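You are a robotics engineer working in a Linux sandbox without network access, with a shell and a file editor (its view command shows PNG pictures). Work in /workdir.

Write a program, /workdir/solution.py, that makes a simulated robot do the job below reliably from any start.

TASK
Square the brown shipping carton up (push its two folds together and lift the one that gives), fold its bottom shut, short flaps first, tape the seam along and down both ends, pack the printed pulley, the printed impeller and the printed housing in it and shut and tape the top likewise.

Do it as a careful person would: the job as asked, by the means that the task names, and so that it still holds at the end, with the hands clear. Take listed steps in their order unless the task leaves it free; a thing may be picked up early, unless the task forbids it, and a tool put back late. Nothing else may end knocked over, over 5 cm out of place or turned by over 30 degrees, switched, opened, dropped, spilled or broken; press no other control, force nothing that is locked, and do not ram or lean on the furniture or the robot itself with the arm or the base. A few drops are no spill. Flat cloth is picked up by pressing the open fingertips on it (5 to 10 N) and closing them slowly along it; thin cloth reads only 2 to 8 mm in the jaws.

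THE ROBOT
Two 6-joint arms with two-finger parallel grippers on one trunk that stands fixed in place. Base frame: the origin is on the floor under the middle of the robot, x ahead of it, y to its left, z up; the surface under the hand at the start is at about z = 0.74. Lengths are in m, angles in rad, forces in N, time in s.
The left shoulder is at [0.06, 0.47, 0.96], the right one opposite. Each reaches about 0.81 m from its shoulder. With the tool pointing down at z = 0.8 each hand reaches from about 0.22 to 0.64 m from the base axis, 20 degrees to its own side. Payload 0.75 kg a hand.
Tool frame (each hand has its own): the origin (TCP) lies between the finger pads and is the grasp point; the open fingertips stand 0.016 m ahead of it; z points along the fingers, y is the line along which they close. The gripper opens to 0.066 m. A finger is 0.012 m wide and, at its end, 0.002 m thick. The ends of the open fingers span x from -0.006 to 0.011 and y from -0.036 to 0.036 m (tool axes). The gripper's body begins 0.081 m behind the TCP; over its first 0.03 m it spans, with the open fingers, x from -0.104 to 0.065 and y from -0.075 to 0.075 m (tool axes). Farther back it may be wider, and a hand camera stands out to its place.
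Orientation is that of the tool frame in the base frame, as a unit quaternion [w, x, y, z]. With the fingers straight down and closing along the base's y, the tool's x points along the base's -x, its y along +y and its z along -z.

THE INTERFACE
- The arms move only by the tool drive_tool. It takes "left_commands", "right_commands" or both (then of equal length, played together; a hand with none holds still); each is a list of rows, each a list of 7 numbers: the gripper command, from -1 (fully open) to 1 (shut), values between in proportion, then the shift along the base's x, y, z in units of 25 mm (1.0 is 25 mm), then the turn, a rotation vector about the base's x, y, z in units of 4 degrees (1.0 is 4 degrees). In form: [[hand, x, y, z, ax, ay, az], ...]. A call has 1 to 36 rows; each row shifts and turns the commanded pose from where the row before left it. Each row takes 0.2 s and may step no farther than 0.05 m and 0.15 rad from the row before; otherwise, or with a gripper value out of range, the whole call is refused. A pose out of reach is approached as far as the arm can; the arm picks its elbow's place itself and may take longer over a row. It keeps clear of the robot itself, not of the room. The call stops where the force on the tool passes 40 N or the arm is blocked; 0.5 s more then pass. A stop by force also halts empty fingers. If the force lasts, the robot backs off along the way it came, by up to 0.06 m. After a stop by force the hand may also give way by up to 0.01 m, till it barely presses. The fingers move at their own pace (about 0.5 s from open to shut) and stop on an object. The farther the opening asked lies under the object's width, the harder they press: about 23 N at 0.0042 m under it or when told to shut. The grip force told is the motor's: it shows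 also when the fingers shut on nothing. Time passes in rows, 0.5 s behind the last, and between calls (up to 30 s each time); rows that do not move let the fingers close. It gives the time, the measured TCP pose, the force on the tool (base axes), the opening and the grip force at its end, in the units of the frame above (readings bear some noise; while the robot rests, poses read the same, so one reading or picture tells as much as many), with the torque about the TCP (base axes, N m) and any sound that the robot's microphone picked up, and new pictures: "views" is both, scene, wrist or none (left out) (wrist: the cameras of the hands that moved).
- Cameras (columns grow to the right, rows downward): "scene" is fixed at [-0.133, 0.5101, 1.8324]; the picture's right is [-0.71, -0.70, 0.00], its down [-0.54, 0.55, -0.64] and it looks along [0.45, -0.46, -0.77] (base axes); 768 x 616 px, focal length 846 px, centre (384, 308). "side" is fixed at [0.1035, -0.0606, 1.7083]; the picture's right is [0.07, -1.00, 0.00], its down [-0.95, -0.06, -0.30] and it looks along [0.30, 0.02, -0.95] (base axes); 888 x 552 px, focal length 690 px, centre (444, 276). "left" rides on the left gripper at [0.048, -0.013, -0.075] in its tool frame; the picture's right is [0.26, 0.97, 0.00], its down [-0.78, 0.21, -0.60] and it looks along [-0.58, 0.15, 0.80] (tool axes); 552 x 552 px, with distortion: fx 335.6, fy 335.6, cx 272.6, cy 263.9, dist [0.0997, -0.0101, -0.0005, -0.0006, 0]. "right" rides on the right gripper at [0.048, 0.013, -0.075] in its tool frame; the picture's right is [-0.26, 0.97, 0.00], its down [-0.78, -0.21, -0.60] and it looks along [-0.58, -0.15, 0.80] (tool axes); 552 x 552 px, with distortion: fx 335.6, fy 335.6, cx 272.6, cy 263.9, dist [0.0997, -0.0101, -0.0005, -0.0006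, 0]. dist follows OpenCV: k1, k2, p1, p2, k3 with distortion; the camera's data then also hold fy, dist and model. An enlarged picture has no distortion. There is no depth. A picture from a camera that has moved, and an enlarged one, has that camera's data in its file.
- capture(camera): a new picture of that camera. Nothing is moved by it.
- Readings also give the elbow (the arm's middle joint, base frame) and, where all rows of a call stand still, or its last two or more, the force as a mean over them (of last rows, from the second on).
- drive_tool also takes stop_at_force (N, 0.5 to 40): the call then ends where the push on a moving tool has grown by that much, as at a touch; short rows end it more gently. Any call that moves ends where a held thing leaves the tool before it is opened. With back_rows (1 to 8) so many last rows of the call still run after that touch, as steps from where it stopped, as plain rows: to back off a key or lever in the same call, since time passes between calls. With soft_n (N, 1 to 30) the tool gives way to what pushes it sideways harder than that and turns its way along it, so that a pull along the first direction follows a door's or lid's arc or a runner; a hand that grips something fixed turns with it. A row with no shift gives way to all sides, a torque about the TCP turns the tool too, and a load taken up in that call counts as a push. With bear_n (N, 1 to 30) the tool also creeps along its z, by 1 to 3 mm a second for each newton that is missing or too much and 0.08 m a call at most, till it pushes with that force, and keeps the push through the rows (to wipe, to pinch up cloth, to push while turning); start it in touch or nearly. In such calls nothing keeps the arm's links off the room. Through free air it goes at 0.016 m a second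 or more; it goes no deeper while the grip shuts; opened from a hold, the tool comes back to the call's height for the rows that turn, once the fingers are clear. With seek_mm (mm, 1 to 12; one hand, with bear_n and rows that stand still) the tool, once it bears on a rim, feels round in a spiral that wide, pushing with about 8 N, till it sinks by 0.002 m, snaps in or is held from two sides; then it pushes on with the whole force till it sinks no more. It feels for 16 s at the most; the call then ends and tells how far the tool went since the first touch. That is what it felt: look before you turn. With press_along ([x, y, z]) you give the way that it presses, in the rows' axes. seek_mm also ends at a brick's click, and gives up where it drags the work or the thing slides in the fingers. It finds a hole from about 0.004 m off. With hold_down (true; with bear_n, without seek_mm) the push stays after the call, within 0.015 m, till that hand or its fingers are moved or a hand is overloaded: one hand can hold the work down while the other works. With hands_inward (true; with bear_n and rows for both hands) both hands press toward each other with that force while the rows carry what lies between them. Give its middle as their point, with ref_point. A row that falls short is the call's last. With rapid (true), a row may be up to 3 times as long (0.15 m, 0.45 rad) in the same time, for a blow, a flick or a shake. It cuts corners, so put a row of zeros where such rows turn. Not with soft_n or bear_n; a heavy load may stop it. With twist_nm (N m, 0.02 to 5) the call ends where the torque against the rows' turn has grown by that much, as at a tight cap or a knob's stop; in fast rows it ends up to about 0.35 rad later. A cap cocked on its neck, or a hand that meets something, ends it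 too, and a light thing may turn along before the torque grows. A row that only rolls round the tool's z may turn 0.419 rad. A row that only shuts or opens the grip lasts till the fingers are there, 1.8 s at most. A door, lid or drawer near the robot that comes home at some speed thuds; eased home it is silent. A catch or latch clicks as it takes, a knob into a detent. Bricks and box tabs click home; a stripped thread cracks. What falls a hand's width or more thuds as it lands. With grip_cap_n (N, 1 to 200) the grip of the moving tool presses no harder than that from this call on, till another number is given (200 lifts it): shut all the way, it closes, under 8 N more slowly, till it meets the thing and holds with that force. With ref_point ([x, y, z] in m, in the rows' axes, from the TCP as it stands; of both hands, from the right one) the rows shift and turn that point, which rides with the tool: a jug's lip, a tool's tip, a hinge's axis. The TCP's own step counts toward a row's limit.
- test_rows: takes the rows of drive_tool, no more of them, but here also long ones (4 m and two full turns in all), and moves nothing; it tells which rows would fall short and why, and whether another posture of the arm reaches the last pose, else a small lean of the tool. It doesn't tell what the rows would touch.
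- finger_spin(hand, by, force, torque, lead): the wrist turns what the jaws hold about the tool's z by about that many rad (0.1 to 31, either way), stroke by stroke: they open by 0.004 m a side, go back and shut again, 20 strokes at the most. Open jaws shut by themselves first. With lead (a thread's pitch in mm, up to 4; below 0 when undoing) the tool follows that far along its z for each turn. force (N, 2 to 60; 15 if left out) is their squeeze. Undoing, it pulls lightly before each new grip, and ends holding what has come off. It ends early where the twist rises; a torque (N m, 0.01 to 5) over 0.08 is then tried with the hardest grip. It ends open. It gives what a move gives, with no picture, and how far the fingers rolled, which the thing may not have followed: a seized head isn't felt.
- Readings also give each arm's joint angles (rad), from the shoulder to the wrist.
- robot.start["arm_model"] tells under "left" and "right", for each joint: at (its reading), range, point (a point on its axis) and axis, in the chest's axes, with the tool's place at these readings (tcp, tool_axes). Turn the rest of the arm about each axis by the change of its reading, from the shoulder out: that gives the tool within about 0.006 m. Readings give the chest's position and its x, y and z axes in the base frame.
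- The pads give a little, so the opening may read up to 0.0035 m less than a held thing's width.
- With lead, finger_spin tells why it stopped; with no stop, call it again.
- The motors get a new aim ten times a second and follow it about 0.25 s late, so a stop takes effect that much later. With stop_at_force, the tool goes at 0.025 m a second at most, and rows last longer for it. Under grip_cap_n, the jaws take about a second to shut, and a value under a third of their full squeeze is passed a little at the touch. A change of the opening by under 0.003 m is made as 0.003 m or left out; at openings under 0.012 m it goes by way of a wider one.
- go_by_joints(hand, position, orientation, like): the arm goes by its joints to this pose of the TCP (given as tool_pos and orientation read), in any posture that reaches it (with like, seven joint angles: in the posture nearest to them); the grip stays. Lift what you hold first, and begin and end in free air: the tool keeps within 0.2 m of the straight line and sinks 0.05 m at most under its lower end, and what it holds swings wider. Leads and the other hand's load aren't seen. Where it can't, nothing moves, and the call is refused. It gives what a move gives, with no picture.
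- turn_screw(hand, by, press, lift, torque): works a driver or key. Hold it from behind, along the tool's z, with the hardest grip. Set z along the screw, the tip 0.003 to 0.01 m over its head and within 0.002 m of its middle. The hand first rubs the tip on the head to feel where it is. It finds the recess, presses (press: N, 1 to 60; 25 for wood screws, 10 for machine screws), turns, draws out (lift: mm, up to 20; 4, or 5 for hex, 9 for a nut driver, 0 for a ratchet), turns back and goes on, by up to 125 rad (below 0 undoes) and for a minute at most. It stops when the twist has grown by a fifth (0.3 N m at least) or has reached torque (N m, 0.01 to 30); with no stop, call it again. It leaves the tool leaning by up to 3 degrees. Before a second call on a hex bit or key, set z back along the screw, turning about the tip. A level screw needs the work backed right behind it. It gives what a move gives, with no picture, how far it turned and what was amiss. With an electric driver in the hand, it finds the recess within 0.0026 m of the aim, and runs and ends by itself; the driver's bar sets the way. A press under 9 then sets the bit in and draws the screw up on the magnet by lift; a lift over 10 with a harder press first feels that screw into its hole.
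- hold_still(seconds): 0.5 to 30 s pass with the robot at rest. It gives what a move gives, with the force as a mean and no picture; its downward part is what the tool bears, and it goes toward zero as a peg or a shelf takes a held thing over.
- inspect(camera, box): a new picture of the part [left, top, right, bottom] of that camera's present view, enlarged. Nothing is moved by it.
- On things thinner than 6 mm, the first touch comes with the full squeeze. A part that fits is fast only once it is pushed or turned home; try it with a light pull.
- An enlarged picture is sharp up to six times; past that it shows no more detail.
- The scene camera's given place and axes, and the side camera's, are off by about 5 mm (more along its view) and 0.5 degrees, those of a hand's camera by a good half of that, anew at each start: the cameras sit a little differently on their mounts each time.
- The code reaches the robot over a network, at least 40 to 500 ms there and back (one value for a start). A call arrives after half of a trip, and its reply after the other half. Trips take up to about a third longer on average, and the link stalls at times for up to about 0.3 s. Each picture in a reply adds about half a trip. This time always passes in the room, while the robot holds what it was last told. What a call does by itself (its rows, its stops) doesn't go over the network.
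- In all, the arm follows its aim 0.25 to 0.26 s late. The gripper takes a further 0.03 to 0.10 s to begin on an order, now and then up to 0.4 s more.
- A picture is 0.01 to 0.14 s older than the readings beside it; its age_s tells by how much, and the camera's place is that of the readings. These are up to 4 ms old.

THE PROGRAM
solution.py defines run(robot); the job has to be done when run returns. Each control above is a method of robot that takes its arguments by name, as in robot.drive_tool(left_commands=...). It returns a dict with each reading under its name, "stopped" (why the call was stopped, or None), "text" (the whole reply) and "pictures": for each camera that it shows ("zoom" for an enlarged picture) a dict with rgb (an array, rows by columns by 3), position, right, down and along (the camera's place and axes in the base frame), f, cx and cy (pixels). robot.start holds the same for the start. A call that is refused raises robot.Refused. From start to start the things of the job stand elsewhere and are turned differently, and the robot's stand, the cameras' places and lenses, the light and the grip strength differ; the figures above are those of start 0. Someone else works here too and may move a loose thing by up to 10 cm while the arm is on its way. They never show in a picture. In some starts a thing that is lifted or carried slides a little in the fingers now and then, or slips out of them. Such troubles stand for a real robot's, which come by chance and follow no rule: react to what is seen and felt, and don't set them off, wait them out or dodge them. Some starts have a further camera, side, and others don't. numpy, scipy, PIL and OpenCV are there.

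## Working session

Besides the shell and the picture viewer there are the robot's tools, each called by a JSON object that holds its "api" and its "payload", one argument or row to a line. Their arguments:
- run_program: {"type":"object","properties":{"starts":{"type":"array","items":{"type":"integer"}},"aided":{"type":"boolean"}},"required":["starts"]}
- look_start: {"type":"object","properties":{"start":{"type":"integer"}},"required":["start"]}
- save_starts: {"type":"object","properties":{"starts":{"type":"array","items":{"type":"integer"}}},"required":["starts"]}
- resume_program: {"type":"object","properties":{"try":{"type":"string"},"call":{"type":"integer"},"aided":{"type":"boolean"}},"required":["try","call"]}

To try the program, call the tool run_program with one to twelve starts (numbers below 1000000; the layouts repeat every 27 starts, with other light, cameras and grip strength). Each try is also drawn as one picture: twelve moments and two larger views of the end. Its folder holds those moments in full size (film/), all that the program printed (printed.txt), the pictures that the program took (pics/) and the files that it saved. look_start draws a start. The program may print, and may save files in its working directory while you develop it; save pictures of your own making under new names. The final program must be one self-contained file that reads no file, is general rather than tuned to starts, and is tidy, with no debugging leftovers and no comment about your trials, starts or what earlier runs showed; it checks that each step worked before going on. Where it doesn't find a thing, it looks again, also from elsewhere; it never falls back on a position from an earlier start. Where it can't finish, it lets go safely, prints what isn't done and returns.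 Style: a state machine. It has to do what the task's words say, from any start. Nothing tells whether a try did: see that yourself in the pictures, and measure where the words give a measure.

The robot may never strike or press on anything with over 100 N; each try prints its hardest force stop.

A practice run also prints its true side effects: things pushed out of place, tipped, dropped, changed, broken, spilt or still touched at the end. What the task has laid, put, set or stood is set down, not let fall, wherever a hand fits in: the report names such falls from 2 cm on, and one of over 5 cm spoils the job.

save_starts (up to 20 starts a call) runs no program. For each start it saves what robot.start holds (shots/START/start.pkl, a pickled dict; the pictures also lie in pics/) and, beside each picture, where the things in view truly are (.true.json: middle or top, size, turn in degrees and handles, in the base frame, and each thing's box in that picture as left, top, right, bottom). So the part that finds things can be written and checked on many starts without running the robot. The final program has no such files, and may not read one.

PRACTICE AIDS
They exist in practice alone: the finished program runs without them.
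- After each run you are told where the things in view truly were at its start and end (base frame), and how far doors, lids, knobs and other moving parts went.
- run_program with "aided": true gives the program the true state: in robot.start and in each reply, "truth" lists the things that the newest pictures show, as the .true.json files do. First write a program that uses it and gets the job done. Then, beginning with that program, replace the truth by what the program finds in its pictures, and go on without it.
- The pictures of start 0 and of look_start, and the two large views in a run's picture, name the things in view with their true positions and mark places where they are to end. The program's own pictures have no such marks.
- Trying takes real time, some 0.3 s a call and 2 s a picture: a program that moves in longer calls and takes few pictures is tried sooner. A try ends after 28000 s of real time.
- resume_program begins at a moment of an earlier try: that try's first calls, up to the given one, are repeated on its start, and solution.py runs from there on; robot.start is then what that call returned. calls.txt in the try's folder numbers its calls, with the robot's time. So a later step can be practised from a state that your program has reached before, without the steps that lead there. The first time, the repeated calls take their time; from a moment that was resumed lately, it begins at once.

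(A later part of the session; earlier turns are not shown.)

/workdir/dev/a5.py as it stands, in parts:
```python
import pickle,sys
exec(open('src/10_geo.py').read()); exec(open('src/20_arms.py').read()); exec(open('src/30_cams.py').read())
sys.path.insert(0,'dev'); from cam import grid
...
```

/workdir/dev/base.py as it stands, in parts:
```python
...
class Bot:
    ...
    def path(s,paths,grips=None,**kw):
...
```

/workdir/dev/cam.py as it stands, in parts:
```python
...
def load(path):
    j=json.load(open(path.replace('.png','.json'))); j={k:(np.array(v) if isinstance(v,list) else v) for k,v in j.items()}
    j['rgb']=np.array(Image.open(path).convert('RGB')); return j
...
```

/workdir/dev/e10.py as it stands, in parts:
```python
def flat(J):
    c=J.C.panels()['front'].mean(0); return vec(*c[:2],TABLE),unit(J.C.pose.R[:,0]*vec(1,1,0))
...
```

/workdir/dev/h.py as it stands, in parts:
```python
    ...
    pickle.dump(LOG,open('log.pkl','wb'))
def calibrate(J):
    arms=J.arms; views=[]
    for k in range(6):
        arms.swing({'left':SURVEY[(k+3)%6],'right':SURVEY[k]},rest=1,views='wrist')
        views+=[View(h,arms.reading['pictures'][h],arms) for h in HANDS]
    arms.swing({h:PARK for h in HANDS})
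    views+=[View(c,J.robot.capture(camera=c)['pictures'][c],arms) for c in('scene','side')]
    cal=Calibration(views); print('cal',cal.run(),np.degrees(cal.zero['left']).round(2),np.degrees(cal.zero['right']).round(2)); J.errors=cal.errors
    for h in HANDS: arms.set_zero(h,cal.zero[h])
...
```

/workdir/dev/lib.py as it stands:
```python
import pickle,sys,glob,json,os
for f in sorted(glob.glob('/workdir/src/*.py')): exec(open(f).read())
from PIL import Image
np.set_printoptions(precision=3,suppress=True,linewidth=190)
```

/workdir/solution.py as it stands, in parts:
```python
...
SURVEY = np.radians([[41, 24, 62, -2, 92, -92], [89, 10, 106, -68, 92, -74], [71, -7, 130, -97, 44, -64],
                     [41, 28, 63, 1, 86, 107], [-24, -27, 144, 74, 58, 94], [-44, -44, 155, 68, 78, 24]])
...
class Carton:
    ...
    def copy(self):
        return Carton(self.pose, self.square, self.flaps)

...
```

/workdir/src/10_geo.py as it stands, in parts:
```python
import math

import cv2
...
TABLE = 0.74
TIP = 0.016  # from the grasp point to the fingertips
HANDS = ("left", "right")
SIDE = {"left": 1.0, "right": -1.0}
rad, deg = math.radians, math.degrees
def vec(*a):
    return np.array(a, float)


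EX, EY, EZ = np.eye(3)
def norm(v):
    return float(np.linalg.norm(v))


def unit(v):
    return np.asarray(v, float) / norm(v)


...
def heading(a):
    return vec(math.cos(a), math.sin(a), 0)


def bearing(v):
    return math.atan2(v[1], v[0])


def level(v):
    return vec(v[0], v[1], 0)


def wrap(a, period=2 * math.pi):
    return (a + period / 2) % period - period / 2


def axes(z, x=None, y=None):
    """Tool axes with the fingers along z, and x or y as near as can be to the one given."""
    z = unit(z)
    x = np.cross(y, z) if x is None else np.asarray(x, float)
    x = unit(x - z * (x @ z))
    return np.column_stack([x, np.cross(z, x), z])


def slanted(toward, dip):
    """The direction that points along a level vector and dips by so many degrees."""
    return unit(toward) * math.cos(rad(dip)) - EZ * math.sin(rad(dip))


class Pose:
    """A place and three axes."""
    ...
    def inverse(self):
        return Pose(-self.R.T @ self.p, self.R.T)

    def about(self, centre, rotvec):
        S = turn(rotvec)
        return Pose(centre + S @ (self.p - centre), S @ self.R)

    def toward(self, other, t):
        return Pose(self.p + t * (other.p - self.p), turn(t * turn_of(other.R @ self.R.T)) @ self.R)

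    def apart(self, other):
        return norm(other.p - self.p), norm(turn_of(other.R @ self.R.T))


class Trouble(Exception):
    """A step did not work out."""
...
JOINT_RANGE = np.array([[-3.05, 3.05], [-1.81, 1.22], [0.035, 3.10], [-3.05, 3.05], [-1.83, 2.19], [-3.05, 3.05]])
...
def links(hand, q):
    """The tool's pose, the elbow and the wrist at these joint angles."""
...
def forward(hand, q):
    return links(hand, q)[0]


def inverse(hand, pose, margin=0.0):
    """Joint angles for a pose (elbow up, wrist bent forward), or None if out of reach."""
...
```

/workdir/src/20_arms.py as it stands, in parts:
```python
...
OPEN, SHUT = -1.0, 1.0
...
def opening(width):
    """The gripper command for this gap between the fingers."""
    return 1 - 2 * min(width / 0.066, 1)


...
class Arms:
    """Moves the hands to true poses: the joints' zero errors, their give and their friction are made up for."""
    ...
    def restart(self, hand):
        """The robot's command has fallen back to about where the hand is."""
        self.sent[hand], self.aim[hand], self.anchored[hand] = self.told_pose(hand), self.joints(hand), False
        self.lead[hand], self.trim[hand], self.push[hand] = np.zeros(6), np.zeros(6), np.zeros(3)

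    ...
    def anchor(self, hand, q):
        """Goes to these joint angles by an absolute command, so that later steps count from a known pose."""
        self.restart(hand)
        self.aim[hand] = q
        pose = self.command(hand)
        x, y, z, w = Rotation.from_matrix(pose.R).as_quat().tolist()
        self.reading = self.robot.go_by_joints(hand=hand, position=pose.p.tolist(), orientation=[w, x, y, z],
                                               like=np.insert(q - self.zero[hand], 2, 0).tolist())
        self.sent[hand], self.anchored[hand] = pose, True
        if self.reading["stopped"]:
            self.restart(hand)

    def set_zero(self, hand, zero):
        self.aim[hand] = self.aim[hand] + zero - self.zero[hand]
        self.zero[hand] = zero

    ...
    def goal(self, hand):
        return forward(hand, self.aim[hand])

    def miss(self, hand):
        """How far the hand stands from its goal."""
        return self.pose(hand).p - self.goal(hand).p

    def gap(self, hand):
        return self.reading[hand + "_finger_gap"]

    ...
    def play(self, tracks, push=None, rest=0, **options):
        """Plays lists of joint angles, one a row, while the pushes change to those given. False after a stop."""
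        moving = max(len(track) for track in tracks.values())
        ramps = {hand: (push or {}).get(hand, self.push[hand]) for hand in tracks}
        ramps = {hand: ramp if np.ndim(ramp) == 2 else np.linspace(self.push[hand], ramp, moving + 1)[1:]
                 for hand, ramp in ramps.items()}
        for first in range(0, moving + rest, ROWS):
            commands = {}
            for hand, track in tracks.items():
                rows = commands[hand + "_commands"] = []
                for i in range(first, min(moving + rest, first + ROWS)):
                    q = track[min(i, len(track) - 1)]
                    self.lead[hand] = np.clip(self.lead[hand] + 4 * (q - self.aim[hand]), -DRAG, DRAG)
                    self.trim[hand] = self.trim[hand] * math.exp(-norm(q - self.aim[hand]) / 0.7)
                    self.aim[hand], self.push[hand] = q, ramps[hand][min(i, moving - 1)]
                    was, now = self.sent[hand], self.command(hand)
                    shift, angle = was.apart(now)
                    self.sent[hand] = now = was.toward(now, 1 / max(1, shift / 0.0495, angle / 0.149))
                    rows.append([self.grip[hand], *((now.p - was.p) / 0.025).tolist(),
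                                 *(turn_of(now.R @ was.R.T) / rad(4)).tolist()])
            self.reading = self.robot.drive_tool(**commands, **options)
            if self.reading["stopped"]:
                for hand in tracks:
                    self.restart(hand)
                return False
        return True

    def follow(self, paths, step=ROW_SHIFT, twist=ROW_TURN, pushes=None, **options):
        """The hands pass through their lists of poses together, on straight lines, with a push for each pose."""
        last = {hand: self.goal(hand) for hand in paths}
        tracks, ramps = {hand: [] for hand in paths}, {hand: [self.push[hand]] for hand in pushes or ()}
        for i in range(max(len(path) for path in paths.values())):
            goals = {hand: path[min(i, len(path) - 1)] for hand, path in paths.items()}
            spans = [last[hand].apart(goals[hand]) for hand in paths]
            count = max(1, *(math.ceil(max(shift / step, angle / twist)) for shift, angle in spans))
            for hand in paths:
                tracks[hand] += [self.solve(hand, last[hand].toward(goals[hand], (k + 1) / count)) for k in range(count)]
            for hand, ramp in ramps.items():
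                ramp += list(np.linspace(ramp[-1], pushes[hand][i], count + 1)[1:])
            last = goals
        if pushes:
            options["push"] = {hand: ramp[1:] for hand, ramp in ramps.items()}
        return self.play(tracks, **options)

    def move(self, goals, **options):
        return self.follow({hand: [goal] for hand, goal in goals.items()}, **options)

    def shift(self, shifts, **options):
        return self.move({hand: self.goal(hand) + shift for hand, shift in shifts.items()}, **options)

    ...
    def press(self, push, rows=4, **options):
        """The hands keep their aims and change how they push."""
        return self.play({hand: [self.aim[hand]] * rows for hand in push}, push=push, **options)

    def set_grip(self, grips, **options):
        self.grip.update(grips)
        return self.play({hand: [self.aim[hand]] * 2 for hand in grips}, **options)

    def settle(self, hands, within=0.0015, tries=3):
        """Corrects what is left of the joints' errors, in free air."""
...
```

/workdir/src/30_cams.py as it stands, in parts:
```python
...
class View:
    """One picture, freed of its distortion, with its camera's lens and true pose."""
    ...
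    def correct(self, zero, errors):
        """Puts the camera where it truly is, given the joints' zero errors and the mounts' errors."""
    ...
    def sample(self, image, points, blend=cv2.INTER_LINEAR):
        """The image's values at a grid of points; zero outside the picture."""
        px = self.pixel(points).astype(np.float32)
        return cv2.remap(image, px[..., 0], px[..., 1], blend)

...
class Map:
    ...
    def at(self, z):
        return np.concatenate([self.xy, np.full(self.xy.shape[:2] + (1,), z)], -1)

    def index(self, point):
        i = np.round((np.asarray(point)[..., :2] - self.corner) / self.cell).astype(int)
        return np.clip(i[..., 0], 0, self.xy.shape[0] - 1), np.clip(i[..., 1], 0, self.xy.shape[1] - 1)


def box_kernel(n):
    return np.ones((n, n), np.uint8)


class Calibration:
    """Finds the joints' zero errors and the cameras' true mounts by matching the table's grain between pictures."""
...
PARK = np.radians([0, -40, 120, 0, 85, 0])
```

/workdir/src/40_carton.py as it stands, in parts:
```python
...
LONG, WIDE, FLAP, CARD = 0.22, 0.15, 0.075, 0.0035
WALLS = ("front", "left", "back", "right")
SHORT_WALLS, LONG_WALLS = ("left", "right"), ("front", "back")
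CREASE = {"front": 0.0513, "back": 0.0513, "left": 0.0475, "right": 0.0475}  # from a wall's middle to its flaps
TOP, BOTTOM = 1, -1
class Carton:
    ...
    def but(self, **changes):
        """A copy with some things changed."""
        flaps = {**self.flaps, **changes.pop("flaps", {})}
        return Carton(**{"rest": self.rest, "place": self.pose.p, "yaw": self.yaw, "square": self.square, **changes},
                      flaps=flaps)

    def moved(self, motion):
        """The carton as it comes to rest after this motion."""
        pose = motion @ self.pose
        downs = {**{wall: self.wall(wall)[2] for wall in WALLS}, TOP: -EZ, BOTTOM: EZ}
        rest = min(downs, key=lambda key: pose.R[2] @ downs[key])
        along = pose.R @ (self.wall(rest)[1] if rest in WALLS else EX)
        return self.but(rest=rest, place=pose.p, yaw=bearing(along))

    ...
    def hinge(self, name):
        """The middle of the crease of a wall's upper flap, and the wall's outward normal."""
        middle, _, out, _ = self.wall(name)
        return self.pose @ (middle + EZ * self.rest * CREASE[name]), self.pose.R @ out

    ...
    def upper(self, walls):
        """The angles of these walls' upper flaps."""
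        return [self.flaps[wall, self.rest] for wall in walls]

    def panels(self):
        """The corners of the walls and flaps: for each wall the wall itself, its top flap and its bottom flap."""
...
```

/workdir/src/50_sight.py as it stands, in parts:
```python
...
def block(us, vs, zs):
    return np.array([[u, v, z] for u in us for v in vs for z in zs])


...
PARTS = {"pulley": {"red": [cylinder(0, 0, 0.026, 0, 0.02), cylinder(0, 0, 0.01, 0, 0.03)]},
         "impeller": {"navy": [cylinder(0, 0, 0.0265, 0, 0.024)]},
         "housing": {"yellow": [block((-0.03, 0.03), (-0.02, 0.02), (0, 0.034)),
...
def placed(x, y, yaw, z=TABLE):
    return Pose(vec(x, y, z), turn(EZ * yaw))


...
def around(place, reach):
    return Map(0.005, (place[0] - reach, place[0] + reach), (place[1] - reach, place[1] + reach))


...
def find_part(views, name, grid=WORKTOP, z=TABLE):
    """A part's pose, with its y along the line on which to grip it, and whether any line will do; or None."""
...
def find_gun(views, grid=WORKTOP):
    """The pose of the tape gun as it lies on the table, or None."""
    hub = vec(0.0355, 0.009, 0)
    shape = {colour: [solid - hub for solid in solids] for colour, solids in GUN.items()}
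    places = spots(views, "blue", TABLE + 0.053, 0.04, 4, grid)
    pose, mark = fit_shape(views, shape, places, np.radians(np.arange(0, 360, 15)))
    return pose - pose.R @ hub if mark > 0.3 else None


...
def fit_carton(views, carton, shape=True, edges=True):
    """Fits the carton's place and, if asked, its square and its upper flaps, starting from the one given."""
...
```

View /tmp/m.png

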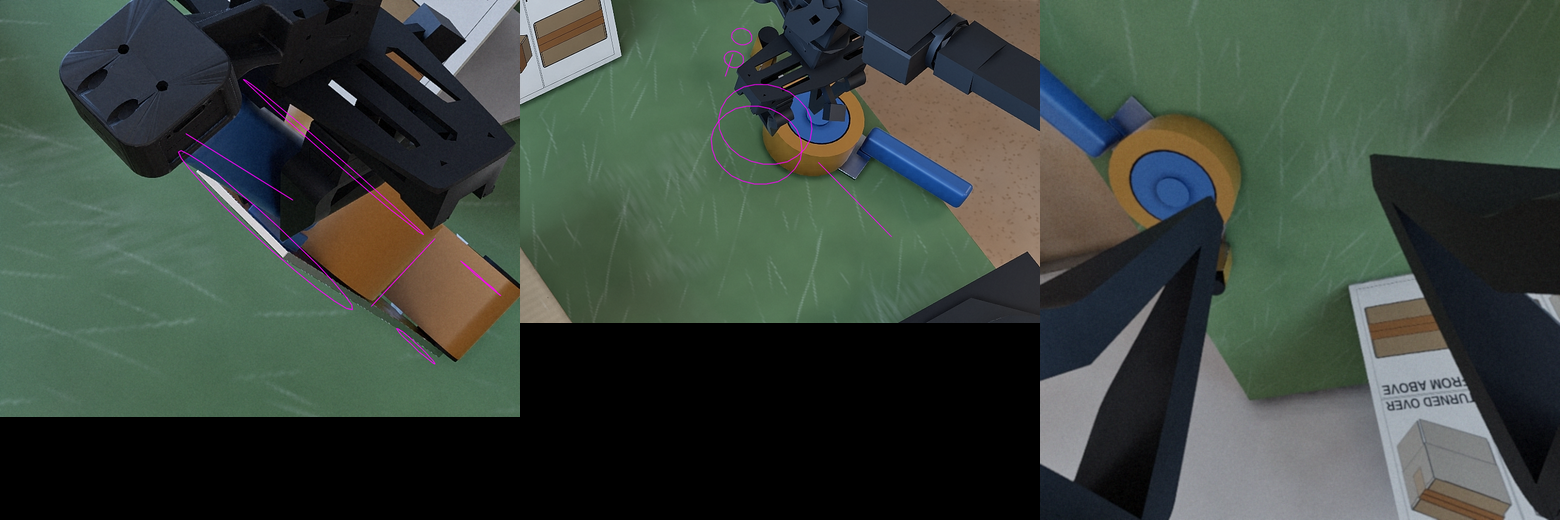

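```bash
cd /workdir && python - <<'E'
s=open('src/20_arms.py').read()
s=s.replace('''        if self.reading["stopped"]:
            self.restart(hand)

    def set_zero''','''        self.check([hand])

    def check(self, hands):
        if self.reading["stopped"]:
            for hand in hands:
                self.restart(hand)
            raise Trouble(self.reading["stopped"])

    def heard(self, sound):
        return any(sound in line.partition("heard:")[2] for line in self.reading["text"].splitlines())

    def set_zero''')
s=s.replace('''            if self.reading["stopped"]:
                for hand in tracks:
                    self.restart(hand)
                return False
        return True
''','''            self.check(tracks)
''')
s=s.replace("while the pushes change to those given. False after a stop.","while the pushes change to those given.")
s=s.replace("        return self.play(","        self.play(").replace("        return self.follow(","        self.follow(").replace("        return self.move(","        self.move(")
open('src/20_arms.py','w').write(s)
s=open('src/10_geo.py').read()
s=s.replace("import math\n","import itertools\nimport math\nfrom collections import Counter\n")
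s=s.rstrip()+'''


def ease(hand, path):
    """How far, in rad, the arm stays from its limits, from full stretch and from a straight wrist along a path."""
    track = [inverse(hand, pose) for pose in path]
    if any(q is None for q in track) or np.abs(np.diff(track, axis=0)).max(initial=0) > 1.2:
        return -1.0
    q = np.array(track)
    return min((q - JOINT_RANGE[:, 0]).min(), (JOINT_RANGE[:, 1] - q).min(), q[:, 4].min() - 0.25, q[:, 2].min() / 2 - 0.25)


def tip_at(point, R, corner=(0, 0, 0)):
    """The pose with these axes that has the fingertip, or a corner so far beside it, at the point."""
    return Pose(point - R @ (EZ * TIP + corner), R)


def leaning(toward, dip):
    """Tool axes that point along a level vector and dip, with the jaws level and the camera on the underside."""
    return axes(slanted(toward, dip), y=np.cross(EZ, toward))


'''
open('src/10_geo.py','w').write(s)
E
python - <<'E'
exec(open('/workdir/dev/lib.py').read())
print(leaning(EX,60), axes(slanted(EX,60),x=-EZ))
for q in SURVEY: print(forward('right',q).p, forward('right',q).R[:,2])
import pickle
L=pickle.load(open('/workdir/runs/044_start15/log.pkl','rb'))
for l in L:
    if 'heard' in l['r']['text']: print(l['r']['text'][-900:]); print(l['r'].keys()); break
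E
```

```text
[[-0.866  0.     0.5  ]
 [ 0.     1.     0.   ]
 [-0.5    0.    -0.866]] [[-0.866 -0.     0.5  ]
 [-0.     1.     0.   ]
 [-0.5    0.    -0.866]]
[ 0.429 -0.158  1.031] [ 0.049 -0.003 -0.999]
[ 0.251 -0.132  1.049] [ 0.923 -0.212 -0.321]
[ 0.322 -0.132  1.038] [ 0.863  0.39  -0.321]
[ 0.438 -0.137  0.992] [ 0.028  0.047 -0.998]
[ 0.362 -0.426  1.029] [ 0.666  0.596 -0.449]
[ 0.278 -0.428  1.027] [ 0.675  0.609 -0.417]
clock: 252.0
left_tool_pos: [0.3477, -0.0319, 0.9427]
left_orientation: [0.321, -0.008, 0.947, 0.008]
left_ft_force: [1.9, 0.4, 22.5]
left_moment: [0.21, 0.03, -0.03]
left_finger_gap: 0.0359
left_finger_force: 0.1
left_joint angles: [1.253, 0.691, 0.0, 1.056, -0.658, 1.258, 1.433]
left_elbow: [0.1341, 0.245, 1.1531]
right_tool_pos: [0.4743, -0.0183, 1.0842]
right_orientation: [-0.347, 0.673, -0.625, -0.188]
right_ft_force: [-0.1, -5.4, -11.0]
right_moment: [0.23, -0.78, 0.0]
right_finger_gap: 0.0219
right_finger_force: 31.9
right_joint angles: [0.689, 0.476, 0.0, 1.019, 0.527, 1.007, -1.091]
right_elbow: [0.207, -0.349, 1.1989]
right joints allow a turn about the tool's z of: [4.014, -1.92]
chest position: [0.0002, -0.0002, 0.96]
chest axes: [[1.0, 0.0, 0.0], [0.0, 1.0, 0.0], [0.0, 0.0, 1.0]]
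heard: rip
dict_keys(['stopped', 'text', 'clock', 'left_tool_pos', 'left_orientation', 'left_ft_force', 'left_moment', 'left_finger_gap', 'left_finger_force', 'left_joint angles', 'left_elbow', 'right_tool_pos', 'right_orientation', 'right_ft_force', 'right_moment', 'right_finger_gap', 'right_finger_force', 'right_joint angles', 'right_elbow', "right joints allow a turn about the tool's z of", 'chest position', 'chest axes', 'heard'])
```

```bash
cd /workdir && python - <<'E'
s=open('src/20_arms.py').read()
s=s.replace('''any(sound in line.partition("heard:")[2] for line in self.reading["text"].splitlines())''','''sound in str(self.reading.get("heard"))''')
open('src/20_arms.py','w').write(s)
s=open('src/30_cams.py').read()
s=s.rstrip()+'''


def peering(hand, target, azimuth, dip, distance):
    """A pose from which the hand's camera sees the target clear of the fingers. The angles are in degrees."""
    R = leaning(heading(rad(azimuth)), dip + 21)
    return Pose(target - R @ (unit(vec(-0.36, 0.09 * SIDE[hand], 0.93)) * distance + vec(0.048, 0, -0.075)), R)


def lookouts(hand, target, cameras, distance=0.42):
    """Poses from which to peer at a target, first those that leave the fixed cameras' view of it free."""
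    found = []
    for swing, dip in itertools.product((0, 20, 40, 60, -20), (45, 35, 57)):
        pose = peering(hand, target, -SIDE[hand] * (90 - swing), dip, distance)
        if ease(hand, [pose]) > 0.1:
            _, elbow, wrist = links(hand, inverse(hand, pose))
            arm = np.concatenate([np.linspace(pose.p, wrist, 4), np.linspace(wrist, elbow, 5)])
            free = [np.linalg.norm(np.cross(arm - camera, unit(target - camera)), axis=1).min() for camera in cameras]
            found.append((abs(swing) + abs(dip - 45) - 1000 * np.minimum(free, 0.19).sum(), pose))
    return [pose for _, pose in sorted(found, key=lambda entry: entry[0])]


'''
open('src/30_cams.py','w').write(s)
E
cat > src/60_ground.py <<'E'
# ------------------------------------------------------------------ ground

HAND_BODY = np.concatenate([
    block((-0.006, 0.006), (-0.035, 0.035), [TIP]), block((-0.008, 0.008), (-0.043, 0.043), [0]),
    block((-0.025, 0.025), (-0.066, 0.066), [-0.045]), block((-0.022, 0.022), (-0.078, 0, 0.078), (-0.075, -0.11)),
    block((0.035, 0.065), (-0.03, 0.03), (-0.07, -0.1)), block((-0.11, -0.05), (-0.021, 0.021), (-0.085, -0.14)),
    block((-0.03, 0.03), (-0.03, 0.03), [-0.2])])
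STAND_EDGE, STAND_TOP = 0.165, 0.85  # the robot's own platform
GRIP_HEIGHT = 0.022  # of the grasp point over a part's underside


def solids_of(shape, pose):
    return [pose @ solid for solids in shape.values() for solid in solids]


def stamp(heights, solids):
    """A height map with these solids standing on it."""
    heights = heights.copy()
    for solid in solids:
        mask = np.zeros(heights.shape, np.uint8)
        cv2.fillConvexPoly(mask, cv2.convexHull(np.stack(WORKTOP.index(solid)[::-1], -1).astype(np.int32)), 1)
        heights[mask > 0] = np.maximum(heights[mask > 0], solid[:, 2].max())
    return heights


def clearance(heights, points):
    """How far the points stay from all that stands on a height map."""
    near = (heights > TABLE) & (np.linalg.norm(WORKTOP.xy - points[:, :2].mean(0), axis=-1) < 0.3)
    aside = np.linalg.norm(points[:, None, :2] - WORKTOP.xy[near], axis=-1)
    return float(np.hypot(aside, np.maximum(points[:, 2:] - heights[near], 0)).min(initial=1))


class Ground:
    """The table's near edge, and the heights of what stands on the table and is no part of the job."""

    def __init__(self, views, known):
        def bare(z):
            seen = sum(view.sample(view.mask("table"), WORKTOP.at(z)) > 0.9 for view in views) > 0
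            return cv2.morphologyEx(seen.astype(np.uint8), cv2.MORPH_CLOSE, box_kernel(3)) > 0

        x, y = np.moveaxis(WORKTOP.xy, -1, 0)
        table = bare(TABLE)
        self.edge = float(x[np.argmax(table[:, np.abs(y[0]) < 0.55].mean(1) > 0.3), 0])
        job = cv2.dilate((stamp(np.zeros(x.shape), known) > 0).astype(np.uint8), box_kernel(9)) > 0
        taken = ~table & ~job & (x > self.edge + 0.02)
        taken = cv2.morphologyEx(taken.astype(np.uint8), cv2.MORPH_OPEN, box_kernel(3)) > 0
        behind = np.maximum.accumulate(taken, axis=0)
        slope = behind * 0.03 + 1.5 * WORKTOP.cell * np.cumsum(behind, axis=0)
        self.heights = TABLE + np.where(bare(TABLE + 0.05), 0.04 * taken, slope)
        self.heights[x < STAND_EDGE] = STAND_TOP
        self.depth = float(x[taken & (y > -0.12) & (y < 0.12)].min(initial=0.72))


def grips(hand, part, any_line, dips, bearings=range(0, 360, 15)):
    """The poses in which a hand can take a part that stands so, or set it down so."""
    lines = [heading(rad(angle)) for angle in bearings] if any_line else [part.R[:, 0], -part.R[:, 0]]
    poses = (Pose(part.p + EZ * GRIP_HEIGHT, leaning(line, dip)) for dip in dips for line in lines)
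    return [pose for pose in poses if ease(hand, [pose + EZ * 0.09, pose]) > 0.03]


def roomiest(hand, poses, heights):
    """Of some poses the one with room for the hand, an easy posture and steep fingers; or None."""
    def worth(pose):
        room = min(clearance(heights, pose @ HAND_BODY), 0.02)
        return 100 * room + 2 * min(ease(hand, [pose]), 0.2) - pose.R[2, 2] - 0.05 * abs(inverse(hand, pose)[5])

    return max(poses, key=worth, default=None)


E
cat > src/70_job.py <<'E'
# --------------------------------------------------------------------- job

NO_PUSH = {hand: np.zeros(3) for hand in HANDS}
GAPS = {"pulley": (0.02, 0.058), "impeller": (0.02, 0.058), "housing": (0.028, 0.048), "gun": (0.016, 0.028)}
SLOTS = {"pulley": (-0.027, -0.036), "housing": (0.027, -0.032), "impeller": (-0.008, 0.036)}  # along and across
FLOOR = TABLE + 2 * CARD
ROLLER, TEETH, ROLLER_RADIUS = vec(0.142, -0.051, 0.028), vec(0.1295, -0.0255, 0.028), 0.012
AT_WALL = LONG / 2 + CARD + ROLLER_RADIUS  # from the carton's middle to the roller on an end wall
FAR_LEAN, NEAR_LEAN = 17, 56
MOST_VISITS = 9


def flap_axes(out, angle):
    """Along a flap from its crease, and the normal of its outer face."""
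    c, s = math.cos(rad(angle)), math.sin(rad(angle))
    return EZ * c - out * s, out * c + EZ * s


def stations(first, last, step):
    return np.linspace(first, last, max(math.ceil(abs(last - first) / step), 1) + 1)


def gun_hold(dip, u=-0.052, w=0.024):
    """The hand's pose in the gun's axes."""
    return Pose(vec(u, -0.0185, w), axes(slanted(EX, dip), y=-EY))


class Job:
    """The state machine. A state is a method that gives the name of the next state, or None to choose anew."""

    def __init__(self, robot):
        self.robot, self.arms = robot, Arms(robot)
        self.fixed = [name for name in robot.start["pictures"] if name not in HANDS]
        self.errors, self.lookout = {}, {hand: [forward(hand, PARK)] for hand in HANDS}
        self.carton = self.expected = self.ground = self.gun = self.home = self.hold = self.seam = None
        self.middle, self.shelf, self.drift, self.laid = 0.39, 0.36, 0.0, False
        self.parts, self.held, self.taped, self.packed, self.visits = {}, {}, set(), set(), Counter()

    def run(self):
        state = "calibrate"
        while state != "done":
            self.visits[state, len(self.taped)] += 1
            if state != "choose" and self.visits[state, len(self.taped)] > MOST_VISITS or self.visits["trouble"] > 25:
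                return self.give_up(state)
            try:
                state = getattr(self, state)() or "choose"
            except (Trouble, self.robot.Refused) as trouble:
                print("%s: %s" % (state, trouble))
                self.visits["trouble"] += 1
                self.back_off()
                state = "choose" if self.ground else state

    @property
    def end(self):
        """The end of the carton that is to be shut next."""
        return TOP if BOTTOM in self.taped else BOTTOM

    def choose(self):
        """Looks at the carton and picks the step that its state calls for."""
        if "gun" in self.held.values() or self.gun.apart(self.home)[0] > 0.025:
            return "return_gun"
        self.see_carton()
        carton = self.carton
        if self.laid and min(carton.upper(LONG_WALLS)) > 75 and carton.rest == self.end:
            self.taped.add(self.end)
        self.laid = False
        if TOP in self.taped:
            return "finish"
        if self.in_the_way():
            return "clear"
        if carton.rest in LONG_WALLS and carton.square < 60:
            return "lay" if carton.square < 10 and self.lies_amiss() else "square_up"
        if carton.rest != self.end:
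            return "roll"
        if self.stands_amiss():
            return "turn"
        if self.to_pack():
            return "spread" if max(carton.upper(LONG_WALLS)) > -35 else "pack"
        return "fold_short" if min(carton.upper(SHORT_WALLS)) < 78 else "fold_long"

    def finish(self):
        self.arms.swing({hand: PARK for hand in HANDS})
        print("The carton is packed and taped shut.")
        return "done"

    def give_up(self, state):
        try:
            if self.held.get("right") == "gun":
                self.return_gun()
            for hand in list(self.held):
                self.put_aside(hand)
            self.arms.swing({hand: PARK for hand in HANDS})
        except (Trouble, self.robot.Refused) as trouble:
            print("Letting go: %s" % trouble)
        steps = {"taping the bottom": BOTTOM in self.taped, **{"packing the " + name: name in self.packed for name in PARTS},
                 "taping the top": TOP in self.taped}
        print("Stuck at %s. Not done: %s." % (state, ", ".join(step for step, done in steps.items() if not done)))

    def back_off(self):
        """After trouble: lets go of the carton, notes what is still in the hands and lifts them clear."""
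        arms = self.arms
        for hand in sorted(HANDS, key=lambda hand: hand not in self.held):
            if not self.holds(hand):
                self.held.pop(hand, None)
                arms.load[hand], arms.contact[hand] = (0.0, np.zeros(3)), EZ * TIP
            back = arms.pose(hand) - arms.pose(hand).R[:, 2] * 0.03
            high = back + EZ * np.clip(1.0 - back.p[2], 0, 0.15)
            moves = [lambda: arms.press({hand: np.zeros(3)}),
                     lambda: hand in self.held or arms.set_grip({hand: opening(arms.gap(hand) + 0.015)}, grip_cap_n=200),
                     lambda: arms.move({hand: back}, step=0.015), lambda: arms.move({hand: high}, step=0.025),
                     lambda: arms.anchor(hand, arms.aim[hand])]
            for move in moves:
                try:
                    move()
                except (Trouble, self.robot.Refused):
                    continue

    # ---- looking

    def pictures(self, hands=HANDS):
        views = []
        for name in (*hands, *self.fixed):
            self.arms.reading = reply = self.robot.capture(camera=name)
            views.append(View(name, reply["pictures"][name], self.arms).correct(self.arms.zero, self.errors))
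        return views

    def withdraw(self, hands=HANDS, choice=0):
        """The hands go up to where they look at the middle of the table."""
        self.arms.grip.update({hand: OPEN for hand in hands if hand not in self.held})
        self.arms.swing({hand: self.lookout[hand][choice % len(self.lookout[hand])] for hand in hands})

    def peer(self, hand, target, choice=0):
        """Pictures of a place on the table with the hand's camera over it."""
        poses = [peering(hand, vec(*target[:2], TABLE), azimuth, dip, 0.4) for dip in (69, 55) for azimuth in range(0, 360, 45)]
        poses = [pose for pose in poses if ease(hand, [pose]) > 0.1 and pose.p[1] * SIDE[hand] > 0.05]
        if poses:
            poses.sort(key=lambda pose: np.abs(inverse(hand, pose)[3:] - PARK[3:]).sum())
            self.arms.grip[hand] = OPEN
            self.arms.swing({hand: poses[choice % len(poses)]})
        return self.pictures([hand])

    def sweep(self, hands=HANDS, choice=0):
        """Pictures of the table from above, half by half."""
        views = []
        for hand in hands:
            for y in (0.1, 0.3, 0.5):
                views += self.peer(hand, vec(0.42, y * SIDE[hand]), choice)
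            self.withdraw([hand])
        return views

    def calibrate(self):
        arms, views = self.arms, []
        shift = np.radians([3, -2, 2, 8, -5, 15]) * (self.visits["calibrate", 0] - 1)
        for k in range(len(SURVEY)):
            arms.swing({"left": SURVEY[k - 3] + shift, "right": SURVEY[k] + shift}, rest=1, views="wrist")
            views += [View(hand, arms.reading["pictures"][hand], arms) for hand in HANDS]
        arms.swing({hand: PARK for hand in HANDS})
        for hand in HANDS:
            arms.anchor(hand, PARK)
        views += self.pictures(())
        calibration = Calibration(views)
        if not calibration.run():
            raise Trouble("the cameras' pictures of the table do not agree")
        self.errors = calibration.errors
        cameras = [view.pose.p for view in views[-len(self.fixed):]]
        for hand in HANDS:
            arms.set_zero(hand, calibration.zero[hand])
            self.lookout[hand] = lookouts(hand, vec(self.middle, 0, 0.82), cameras)
        return "survey"

    def survey(self):
        """Finds all things and the free room, and settles where the work is done."""
        views = self.pictures(()) + self.sweep(choice=self.visits["survey", 0] - 1) + self.pictures()
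        self.gun = self.home = find_gun(views)
        self.carton = find_flat_carton(views)
        self.parts = {name: find_part(views, name, self.gun) for name in PARTS}
        for name, found in {"tape gun": self.gun, "carton": self.carton, **self.parts}.items():
            if found is None:
                raise Trouble("the %s is not seen" % name)
        self.ground = Ground(views, self.solids())
        self.middle = float(np.clip(self.ground.depth - 0.19, 0.375, 0.395))
        self.shelf = max(0.34, self.flat_place()[1] + 0.375)

    def see_carton(self):
        for choice in range(3):
            self.withdraw(choice=3 * choice)
            views = self.pictures()
            carton = find_carton(views, [guess for guess in (self.expected, self.carton) if guess], choice > 0)
            if carton:
                self.carton, self.expected = carton, None
                for name in set(PARTS) - self.packed - set(self.held.values()):
                    self.parts[name] = find_part(views, name, self.gun) or self.parts[name]
                return
        raise Trouble("the carton is not seen")

    def confirm_carton(self):
        """With the hands about to touch it, makes sure that the carton is still where it was seen."""
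        carton = follow_carton(self.pictures(), self.carton)
        if carton.apart(self.carton) > 0.012:
            self.carton = carton
            raise Trouble("the carton has been moved")

    def solids(self, but=None):
        solids = [] if but == "carton" else list(self.carton.panels())
        solids += solids_of(GUN, self.gun) + [self.gun @ GUN_FRAME]
        for name in set(PARTS) - self.packed - {but}:
            solids += solids_of(PARTS[name], self.parts[name][0])
        return solids

    def heights(self, but=None):
        return stamp(self.ground.heights, self.solids(but))

    # ---- the parts

    def holds(self, hand):
        low, high = GAPS.get(self.held.get(hand), (1, 0))
        return low < self.arms.gap(hand) < high

    def check_hold(self, hand):
        if not self.holds(hand):
            raise Trouble("the %s is not in the %s hand" % (self.held[hand], hand))

    def in_the_way(self):
        if self.to_pack():
            names = [name for name in self.to_pack() if not self.packing_grips(name)]
        else:
            names = [name for name in set(PARTS) - self.packed if self.parts[name][0].p[1] < self.shelf - 0.02]
        return list(self.held.values()) or sorted(names, key=lambda name: -self.parts[name][0].p[1])

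    def to_pack(self):
        return [name for name in PARTS if name not in self.packed] if self.end == self.carton.rest == TOP else []

    def packing_grips(self, name):
        return grips("left", *self.parts[name], [70])

    def seek_part(self, name):
        """Looks for a part that is not where it was: in the carton, then all over the table."""
        if self.to_pack() and self.is_inside(name):
            return self.packed.add(name)
        self.withdraw()
        for choice in range(2):
            found = find_part(self.sweep(choice=choice), name, self.gun)
            if found:
                self.parts[name] = found
                return None
        raise Trouble("the %s is not seen" % name)

    def pick(self, hand, name, choices):
        """Takes a part by the best of the grips that choices() gives. Gives the part's pose in the hand, or None."""
        arms = self.arms
        arms.grip[hand] = OPEN
        for _ in range(4):
            grip = roomiest(hand, choices(), self.heights(name))
            if grip is None:
                return None
            arms.swing({hand: grip + EZ * 0.09})
            arms.move({hand: grip + EZ * 0.05})
            was = self.parts[name][0]
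            found = find_part(self.pictures([hand]), name, self.gun, around(was.p, 0.12))
            if found is None:
                arms.move({hand: grip + EZ * 0.12})
                return self.seek_part(name)
            self.parts[name] = found
            if norm(found[0].p - was.p) < 0.015 and (near := sorted(choices(), key=lambda pose: pose.apart(grip)[1])):
                if near[0].apart(grip)[1] < 0.3:
                    return self.close_on(hand, name, near[0])
            arms.move({hand: grip + EZ * 0.09})
        raise Trouble("the %s keeps moving" % name)

    def close_on(self, hand, name, grip):
        arms = self.arms
        arms.move({hand: grip + EZ * 0.035})
        arms.settle([hand])
        arms.move({hand: grip}, step=0.012)
        if arms.miss(hand)[2] > 0.006:
            raise Trouble("the fingers came down on something")
        self.held[hand] = name
        arms.set_grip({hand: SHUT})
        self.check_hold(hand)
        self.hold = Pose(grip.p - EZ * GRIP_HEIGHT, placed(0, 0, bearing(np.cross(grip.R[:, 1], EZ))).R).inverse() @ grip
        arms.move({hand: grip + EZ * 0.08}, step=0.025)
        self.check_hold(hand)
        return self.hold

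    def release(self, hand, width=0.066):
        self.check_hold(hand)
        self.arms.set_grip({hand: opening(width)})
        return self.held.pop(hand)

    def put_aside(self, hand):
        """Sets the held part down: the left hand out of the carton's way, the right hand in the left's reach."""
        arms, name = self.arms, self.held[hand]
        heights = self.heights(name)
        wish = vec(0.35, self.shelf) if hand == "left" else vec(0.4, 0.1)
        room = cv2.distanceTransform((heights <= TABLE).astype(np.uint8), cv2.DIST_L2, 5) * WORKTOP.cell
        x, y = np.moveaxis(WORKTOP.xy, -1, 0)
        cost = np.linalg.norm(WORKTOP.xy - wish, axis=-1) + 10 * np.maximum(0.062 - room, 0)
        cost[(x < self.ground.edge + 0.045) | (y < (self.shelf if hand == "left" else -0.02))] = math.inf
        for k in np.argsort(cost, axis=None)[:600:3]:
            parts = [placed(x.flat[k], y.flat[k], rad(angle)) for angle in range(0, 360, 15)]
            if name == "housing":
                parts = [part for part in parts if abs(part.R[1, 0]) > 0.9]
            parts = [part for part in parts if grips("left", part, False, [70]) and
                     ease(hand, [part @ self.hold + EZ * 0.08, part @ self.hold]) > 0.05]
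            if parts:
                break
        else:
            raise Trouble("there is no room for the %s" % name)
        put = roomiest(hand, [part @ self.hold for part in parts], heights)
        arms.swing({hand: put + EZ * 0.08})
        arms.move({hand: put + EZ * 0.02})
        arms.move({hand: put + EZ * 0.001}, step=0.008)
        self.release(hand)
        self.parts[name] = put @ self.hold.inverse(), name != "housing"
        arms.move({hand: put + EZ * 0.09}, step=0.03)
        self.parts[name] = find_part(self.pictures([hand]), name, self.gun, around(put.p, 0.08)) or self.parts[name]

    def clear(self):
        """Takes the parts out of the way of the carton and the hands."""
        for hand in list(self.held):
            self.put_aside(hand)
        for name in self.in_the_way():
            def choices(hand):
                return grips(hand, *self.parts[name], (90, 80, 70, 60, 50))

            hand = "left" if choices("left") else "right"
            if hand == "right":
                self.withdraw(["left"])
            if self.pick(hand, name, lambda: choices(hand)) is None:
                break
            self.put_aside(hand)
            if hand == "right":
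                break

    def is_inside(self, name):
        """Looks down into the carton for a part."""
        self.arms.grip["left"] = OPEN
        for azimuth in (-90, -45):
            self.arms.swing({"left": peering("left", level(self.carton.pose.p) + EZ * FLOOR, azimuth, 74, 0.36)})
            if find_part(self.pictures(["left"]), name, self.gun, around(self.carton.pose.p, 0.07), FLOOR):
                return True
        return False

    def pack(self):
        """Lowers one part into the carton, the hand leaning so that its body passes between the flaps."""
        arms, name = self.arms, self.to_pack()[0]
        self.withdraw(["right"])
        if self.pick("left", name, lambda: self.packing_grips(name)) is None:
            return
        along, across = SLOTS[name]
        _, left = self.carton.hinge(self.carton.facing(LONG_WALLS)["left"])
        middle = Pose(level(self.carton.pose.p) + left * across + EZ * (FLOOR + GRIP_HEIGHT + 0.003),
                      leaning(left * np.sign(across), 70))
        slot = middle + np.cross(left, EZ) * along
        arms.shift({"left": EZ * 0.13})
        arms.swing({"left": middle + EZ * 0.21})
        self.confirm_carton()
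        arms.move({"left": middle + EZ * 0.11}, step=0.03)
        arms.settle(["left"])
        arms.follow({"left": [middle + EZ * 0.055, slot + EZ * 0.04, slot]}, step=0.012)
        if arms.miss("left")[2] > 0.01:
            raise Trouble("the %s does not go down into the carton" % name)
        self.release("left", arms.gap("left") + 0.01)
        arms.follow({"left": [slot + EZ * 0.04, middle + EZ * 0.055, middle + EZ * 0.21]}, step=0.025)
        if not self.is_inside(name):
            raise Trouble("the %s is not seen in the carton" % name)
        self.packed.add(name)

    # ---- erecting the carton

    def flat_place(self):
        """Where the flat carton's middle has to lie for the right hand to find room beside the tape gun."""
        gun = max(solid[:, 1].max() for solid in solids_of(GUN, self.gun))
        return vec(self.middle, max(-0.1, gun + 0.14 + (LONG + WIDE) / 2), 0)

    def lies_amiss(self):
        return norm(level(self.carton.pose.p) - self.flat_place()) > 0.025 or abs(wrap(self.carton.yaw - math.pi / 2)) > 0.14

    def lay(self):
        """Slides the flat carton under the fingertips until its folds face the hands."""
        arms, carton = self.arms, self.carton
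        centre = level(carton.pose.p) + EZ * (TABLE + 0.01)
        angle, shift = np.clip(wrap(math.pi / 2 - carton.yaw), -0.8, 0.8), self.flat_place() - level(centre)

        def easiest(hand, offset, angle, shift):
            point = centre + heading(carton.yaw) * offset
            tools = [tip_at(point, leaning(heading(rad(azimuth)), dip))
                     for azimuth in -SIDE[hand] * np.arange(0, 121, 15) for dip in (70, 55, 42)]
            paths = [[tool.about(centre, EZ * angle * t) + shift * t for t in np.linspace(0, 1, 9)] for tool in tools]
            return max(paths, key=lambda path: min(ease(hand, [path[0] + EZ * 0.06] + path), 0.2) + 0.03 * path[0].R[1, 2] * -SIDE[hand])

        paths = {hand: easiest(hand, 0.11 * SIDE[hand], angle, shift) for hand in HANDS}
        if min(ease(hand, paths[hand]) for hand in HANDS) < 0.1:
            angle, shift[0] = 0, min(shift[0], self.ground.depth - 0.02 - carton.panels()[..., 0].max(), key=abs)
            paths = {"right": easiest("right", 0, angle, shift)}
        arms.swing({hand: path[0] + EZ * 0.06 for hand, path in paths.items()})
        self.confirm_carton()
        arms.move({hand: path[0] + EZ * 0.015 for hand, path in paths.items()})
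        arms.move({hand: path[0] for hand, path in paths.items()}, step=0.006)
        arms.press({hand: -EZ * (6 + 4 / len(paths)) for hand in paths})
        self.expected = carton.but(place=centre + shift, yaw=carton.yaw + angle)
        arms.follow(paths, step=0.015, twist=0.06)
        arms.press({hand: np.zeros(3) for hand in paths})
        arms.shift({hand: EZ * 0.07 for hand in paths}, step=0.025)

    def square_up(self):
        """Pushes the two folds together, lifts the right one, and folds the walls past square so that they stay."""
        arms, carton = self.arms, self.carton
        way = heading(carton.yaw)
        foot = level(carton.panels()[3 * WALLS.index(carton.rest)].mean(0)) - way * LONG / 2 + EZ * TABLE
        squeeze = 16 + 2 * min(self.visits["square_up", 0] - 1, 3)

        def folds(angle, gap=0.0):
            lean, lift = rad(min(angle, 82)), rad(max(angle - 82, 0))
            return (foot + way * (LONG * math.cos(lift) + CARD + gap) + EZ * (0.0013 + LONG * math.sin(lift)),
                    foot - way * ((WIDE + 0.003) * math.cos(lean) + gap) + EZ * (0.0018 + (WIDE + 0.003) * math.sin(lean)))

        def tools(angle, gap=0.0, rise=0.0):
            left, right = folds(angle, gap)
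            thin = axes(slanted(-way, np.interp(angle, [82, 100], [47, 20])), x=-EX)
            return {"left": tip_at(left + EZ * rise, thin),
                    "right": tip_at(right + EZ * rise, leaning(way, np.interp(angle, [15, 85, 135], [53, 40, 25])), (-0.006, 0, 0))}

        def fold(first, last, force, step=4):
            across = unit(np.subtract(*folds(last))) * force
            arms.follow({hand: [tools(angle)[hand] for angle in stations(first, last, step)[1:]] for hand in HANDS},
                        push={"left": -across if last > 82 else -way * force - EZ * 4, "right": across})

        start = 2 if carton.square < 10 else carton.square
        arms.swing(tools(start, 0.012, 0.08))
        self.confirm_carton()
        arms.grip["left"] = SHUT
        arms.move(tools(start, 0.012, 0.012), step=0.025)
        arms.settle(HANDS)
        arms.move(tools(start, 0.012), step=0.004)
        arms.move(tools(start), step=0.004, push={hand: -EZ * 3 for hand in HANDS})
        if start == 2:
            arms.press({"left": -way * squeeze - EZ * 4, "right": way * squeeze - EZ * 6})
            fold(2, 14, squeeze, 2)
        fold(max(start, 14), max(start, 35), 9)
        if abs((arms.miss("right") - arms.miss("left")) @ way) > 0.016:
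            raise Trouble("the right fold did not come up")
        self.expected = carton.but(place=foot + way * LONG / 2, square=85)
        for first, last, force in ((max(start, 35), 80, 6), (80, 96, 7), (96, 112, 7), (112, 135, 8), (135, 110, 4), (110, 84, 1)):
            fold(first, last, force)
        arms.press(NO_PUSH)
        arms.move(tools(82, 0.03, 0.03), step=0.015)
        arms.shift({hand: EZ * 0.1 + way * 0.03 * SIDE[hand] for hand in HANDS})

    def roll(self):
        """Takes the carton between both hands and rolls it until the end to be shut is up."""
        arms, carton = self.arms, self.carton
        up = carton.pose.R[:, 2] * self.end
        normals = {wall: carton.pose.R @ carton.wall(wall)[2] for wall in WALLS}
        wall = max(WALLS, key=lambda wall: normals[wall][1])
        left, half = unit(level(normals[wall])), (WIDE if wall in LONG_WALLS else LONG) / 2 + CARD
        if left[1] < 0.75:
            raise Trouble("no wall of the carton faces the hands")
        over = up[2] < -0.5
        angle = -math.pi if over else math.copysign(math.pi / 2, -up[0])
        start = placed(*carton.pose.p[:2], bearing(left) - math.pi / 2, carton.pose.p[2] + (-0.015 if over else 0.005))
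        high = placed(self.middle, 0, 0, TABLE + 0.185)
        rolled = [Pose(high.p, turn(EY * t)) for t in stations(0, angle, 0.5)]
        motion = rolled[-1] @ start.inverse() + EY * (0.07 if self.end == TOP else 0)
        self.expected = carton.moved(motion)
        end = motion @ start + (self.expected.pose.p - motion @ carton.pose.p) - EZ * 0.002

        def tools(frame, gap=0.0, dip=10):
            dip *= abs(frame.R[2, 2])
            return {hand: tip_at(frame @ (EY * SIDE[hand] * (half + gap)),
                                 axes(slanted(-SIDE[hand] * frame.R[:, 1], dip), x=frame.R[:, 2] * (1 if over else -1)))
                    for hand in HANDS}

        arms.swing(tools(start + EZ * 0.13, 0.05))
        arms.move(tools(start, 0.025))
        self.confirm_carton()
        arms.move(tools(start), step=0.008)
        arms.press({hand: -left * 9 * SIDE[hand] for hand in HANDS})
        arms.move(tools(start + EZ * 0.05, dip=4), step=0.02)
        arms.move(tools(high, dip=0), step=0.02, push={hand: -EY * 9 * SIDE[hand] for hand in HANDS})
        arms.follow({hand: [tools(frame, dip=0)[hand] for frame in rolled] for hand in HANDS}, twist=0.1)
        arms.move(tools(end + EZ * 0.025), step=0.02)
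        arms.move(tools(end), step=0.008)
        arms.press(NO_PUSH)
        arms.move(tools(end, 0.03), step=0.015)
        arms.move(tools(end + EZ * 0.14, 0.06, 20))

    def stance(self):
        """The walls that have to face the hands for the next step, and the carton's place for it."""
        if self.to_pack():
            return LONG_WALLS, vec(self.middle, 0.07, 0)
        if min(self.carton.upper(SHORT_WALLS)) < 78:
            return SHORT_WALLS, vec(self.middle, 0, 0)
        return LONG_WALLS, vec(self.middle + (0.01 if self.end == TOP else -0.005), -0.03, 0)

    def misfit(self):
        """The turn and the shift that would bring the carton into that stance."""
        walls, place = self.stance()
        angle = wrap((math.pi / 2 if walls == SHORT_WALLS else 0) - self.carton.yaw, math.pi)
        return angle, place - level(self.carton.pose.p)

    def stands_amiss(self):
        angle, shift = self.misfit()
        return abs(angle) > 0.14 or abs(shift[0]) > 0.018 or abs(shift[1]) > 0.035

    def turn(self):
        """Takes the carton by an open flap and slides it round."""
        arms, carton = self.arms, self.carton
        least, shift = self.misfit()
        heights, options = self.heights("carton"), []
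        for wall, hand, tilt, flip in itertools.product(WALLS, HANDS, (0, -0.5, 0.5), (1, -1)):
            root, out = carton.hinge(wall)
            flap = carton.flaps[wall, carton.rest]
            along, normal = flap_axes(out, flap)
            grip = Pose(root + along * 0.06, axes(turn(normal * tilt) @ -along, y=normal * flip))
            for angle in [least] + [least - math.copysign(math.pi, least)] * (abs(least) > 1.2) if -70 < flap < 70 else ():
                path = [grip.about(carton.pose.p, EZ * angle * t) + shift * t for t in np.linspace(0, 1, 13)]
                path = [path[0] - path[0].R[:, 2] * 0.06, *path, path[-1] - path[-1].R[:, 2] * 0.06]
                if (margin := ease(hand, path)) > 0.02:
                    room = min(clearance(heights, pose @ HAND_BODY) for pose in path[1::4])
                    options.append((min(margin, 0.3) + 10 * min(room, 0.04) - abs(flap) / 300 - 0.1 * abs(tilt), hand, angle, path))
        if not options:
            raise Trouble("no flap is within reach")
        _, hand, angle, path = max(options, key=lambda option: option[0])
        arms.swing({hand: path[0] + EZ * 0.04})
        self.confirm_carton()
        arms.grip[hand] = opening(0.04)
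        arms.move({hand: path[0]})
        arms.move({hand: path[1]}, step=0.02)
        arms.set_grip({hand: SHUT})
        self.expected = carton.but(place=carton.pose.p + shift, yaw=carton.yaw + angle)
        arms.follow({hand: path[1:-1]}, step=0.02, twist=0.09)
        arms.set_grip({hand: opening(0.04)})
        arms.move({hand: path[-1]}, step=0.025)

    # ---- the flaps

    def bend(self, walls, touch, angles, step=5):
        """Both hands lead their flaps through the angles; touch(hand, root, out, angle) gives a pose and a push."""
        hinges = {hand: self.carton.hinge(wall) for hand, wall in self.carton.facing(walls).items()}
        count = max(len(stations(*angles[hand], step)) for hand in HANDS)
        steps = {hand: [touch(hand, *hinges[hand], angle) for angle in np.linspace(*angles[hand], count)] for hand in HANDS}
        self.arms.follow({hand: [pose for pose, _ in steps[hand]] for hand in HANDS},
                         pushes={hand: [push for _, push in steps[hand]] for hand in HANDS})

    def reach_flaps(self, walls, touch, gap, rise, grips):
        """Brings the fingers against the flaps from a gap away, and gives the flaps' angles."""
        arms, facing = self.arms, self.carton.facing(walls)
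        angles = {hand: self.carton.flaps[facing[hand], self.carton.rest] for hand in HANDS}

        def tools(gap):
            return {hand: touch(hand, *self.carton.hinge(facing[hand]), angles[hand], gap)[0] for hand in HANDS}

        arms.swing({hand: pose + EZ * rise for hand, pose in tools(gap).items()})
        self.confirm_carton()
        arms.grip.update(grips)
        arms.move(tools(0.013))
        arms.settle(HANDS)
        arms.move(tools(0), step=0.006)
        return angles

    def check_lag(self, what):
        if max(norm(self.arms.miss(hand)) for hand in HANDS) > 0.022:
            raise Trouble("the %s flaps do not follow" % what)

    def fold_short(self):
        """Folds both short flaps far into the carton with one finger each, so that they spring back to level."""
        def touch(hand, root, out, angle, gap=0.0, force=0.33):
            lever, (along, normal) = np.interp(angle, [50, 90, 150], [0.062, 0.05, 0.046]), flap_axes(out, angle)
            R = axes(slanted(-out, np.interp(angle, [0, 60, 120, 155], [55, 69, 69, 80])), x=-np.cross(out, EZ) * SIDE[hand])
            pose = tip_at(root + along * lever + normal * (CARD / 2 + gap), R, (0, -0.034 * np.sign(R[:, 1] @ out), 0))
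            return pose, -normal * force / lever * np.interp(angle, [0, 50], [0.5, 1])

        angles = self.reach_flaps(SHORT_WALLS, touch, 0.05, 0.04, {hand: OPEN for hand in HANDS})
        self.expected = self.carton.but(flaps={(wall, self.carton.rest): 90 for wall in SHORT_WALLS})
        for last in (100, 153):
            self.bend(SHORT_WALLS, touch, {hand: (angles[hand], last) for hand in HANDS})
            self.check_lag("short")
            angles = {hand: last for hand in HANDS}
        self.bend(SHORT_WALLS, lambda *place: touch(*place, force=0), {hand: (148, 75) for hand in HANDS})
        self.arms.shift({hand: EZ * 0.1 + EY * 0.04 * SIDE[hand] for hand in HANDS})

    def spread(self):
        """Bends the long flaps outward, so that a hand fits between them."""
        def touch(hand, root, out, angle, gap=0.0, force=0.33):
            along, normal = flap_axes(out, angle)
            R = axes(slanted(-out, np.interp(-angle, [0, 90], [86, 65])), x=-np.cross(out, EZ) * SIDE[hand])
            pose = tip_at(root + along * 0.058 - normal * (CARD / 2 + gap), R, (0, -0.033 * np.sign(R[:, 1] @ out), 0))
            return pose, normal * force / 0.058 * np.interp(-angle, [0, 50], [0.5, 1])

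        angles = self.reach_flaps(LONG_WALLS, touch, 0.013, 0.06, {hand: OPEN for hand in HANDS})
        self.expected = self.carton.but(flaps={(wall, TOP): -47 for wall in LONG_WALLS})
        self.bend(LONG_WALLS, touch, {hand: (angles[hand], -90) for hand in HANDS})
        self.bend(LONG_WALLS, lambda *place: touch(*place, gap=0.004, force=0), {hand: (-88, -40) for hand in HANDS})
        self.arms.shift({hand: EZ * 0.1 for hand in HANDS})

    def fold_long(self):
        """Folds both long flaps shut, the right one first, and leaves the left hand's fingers astride the seam."""
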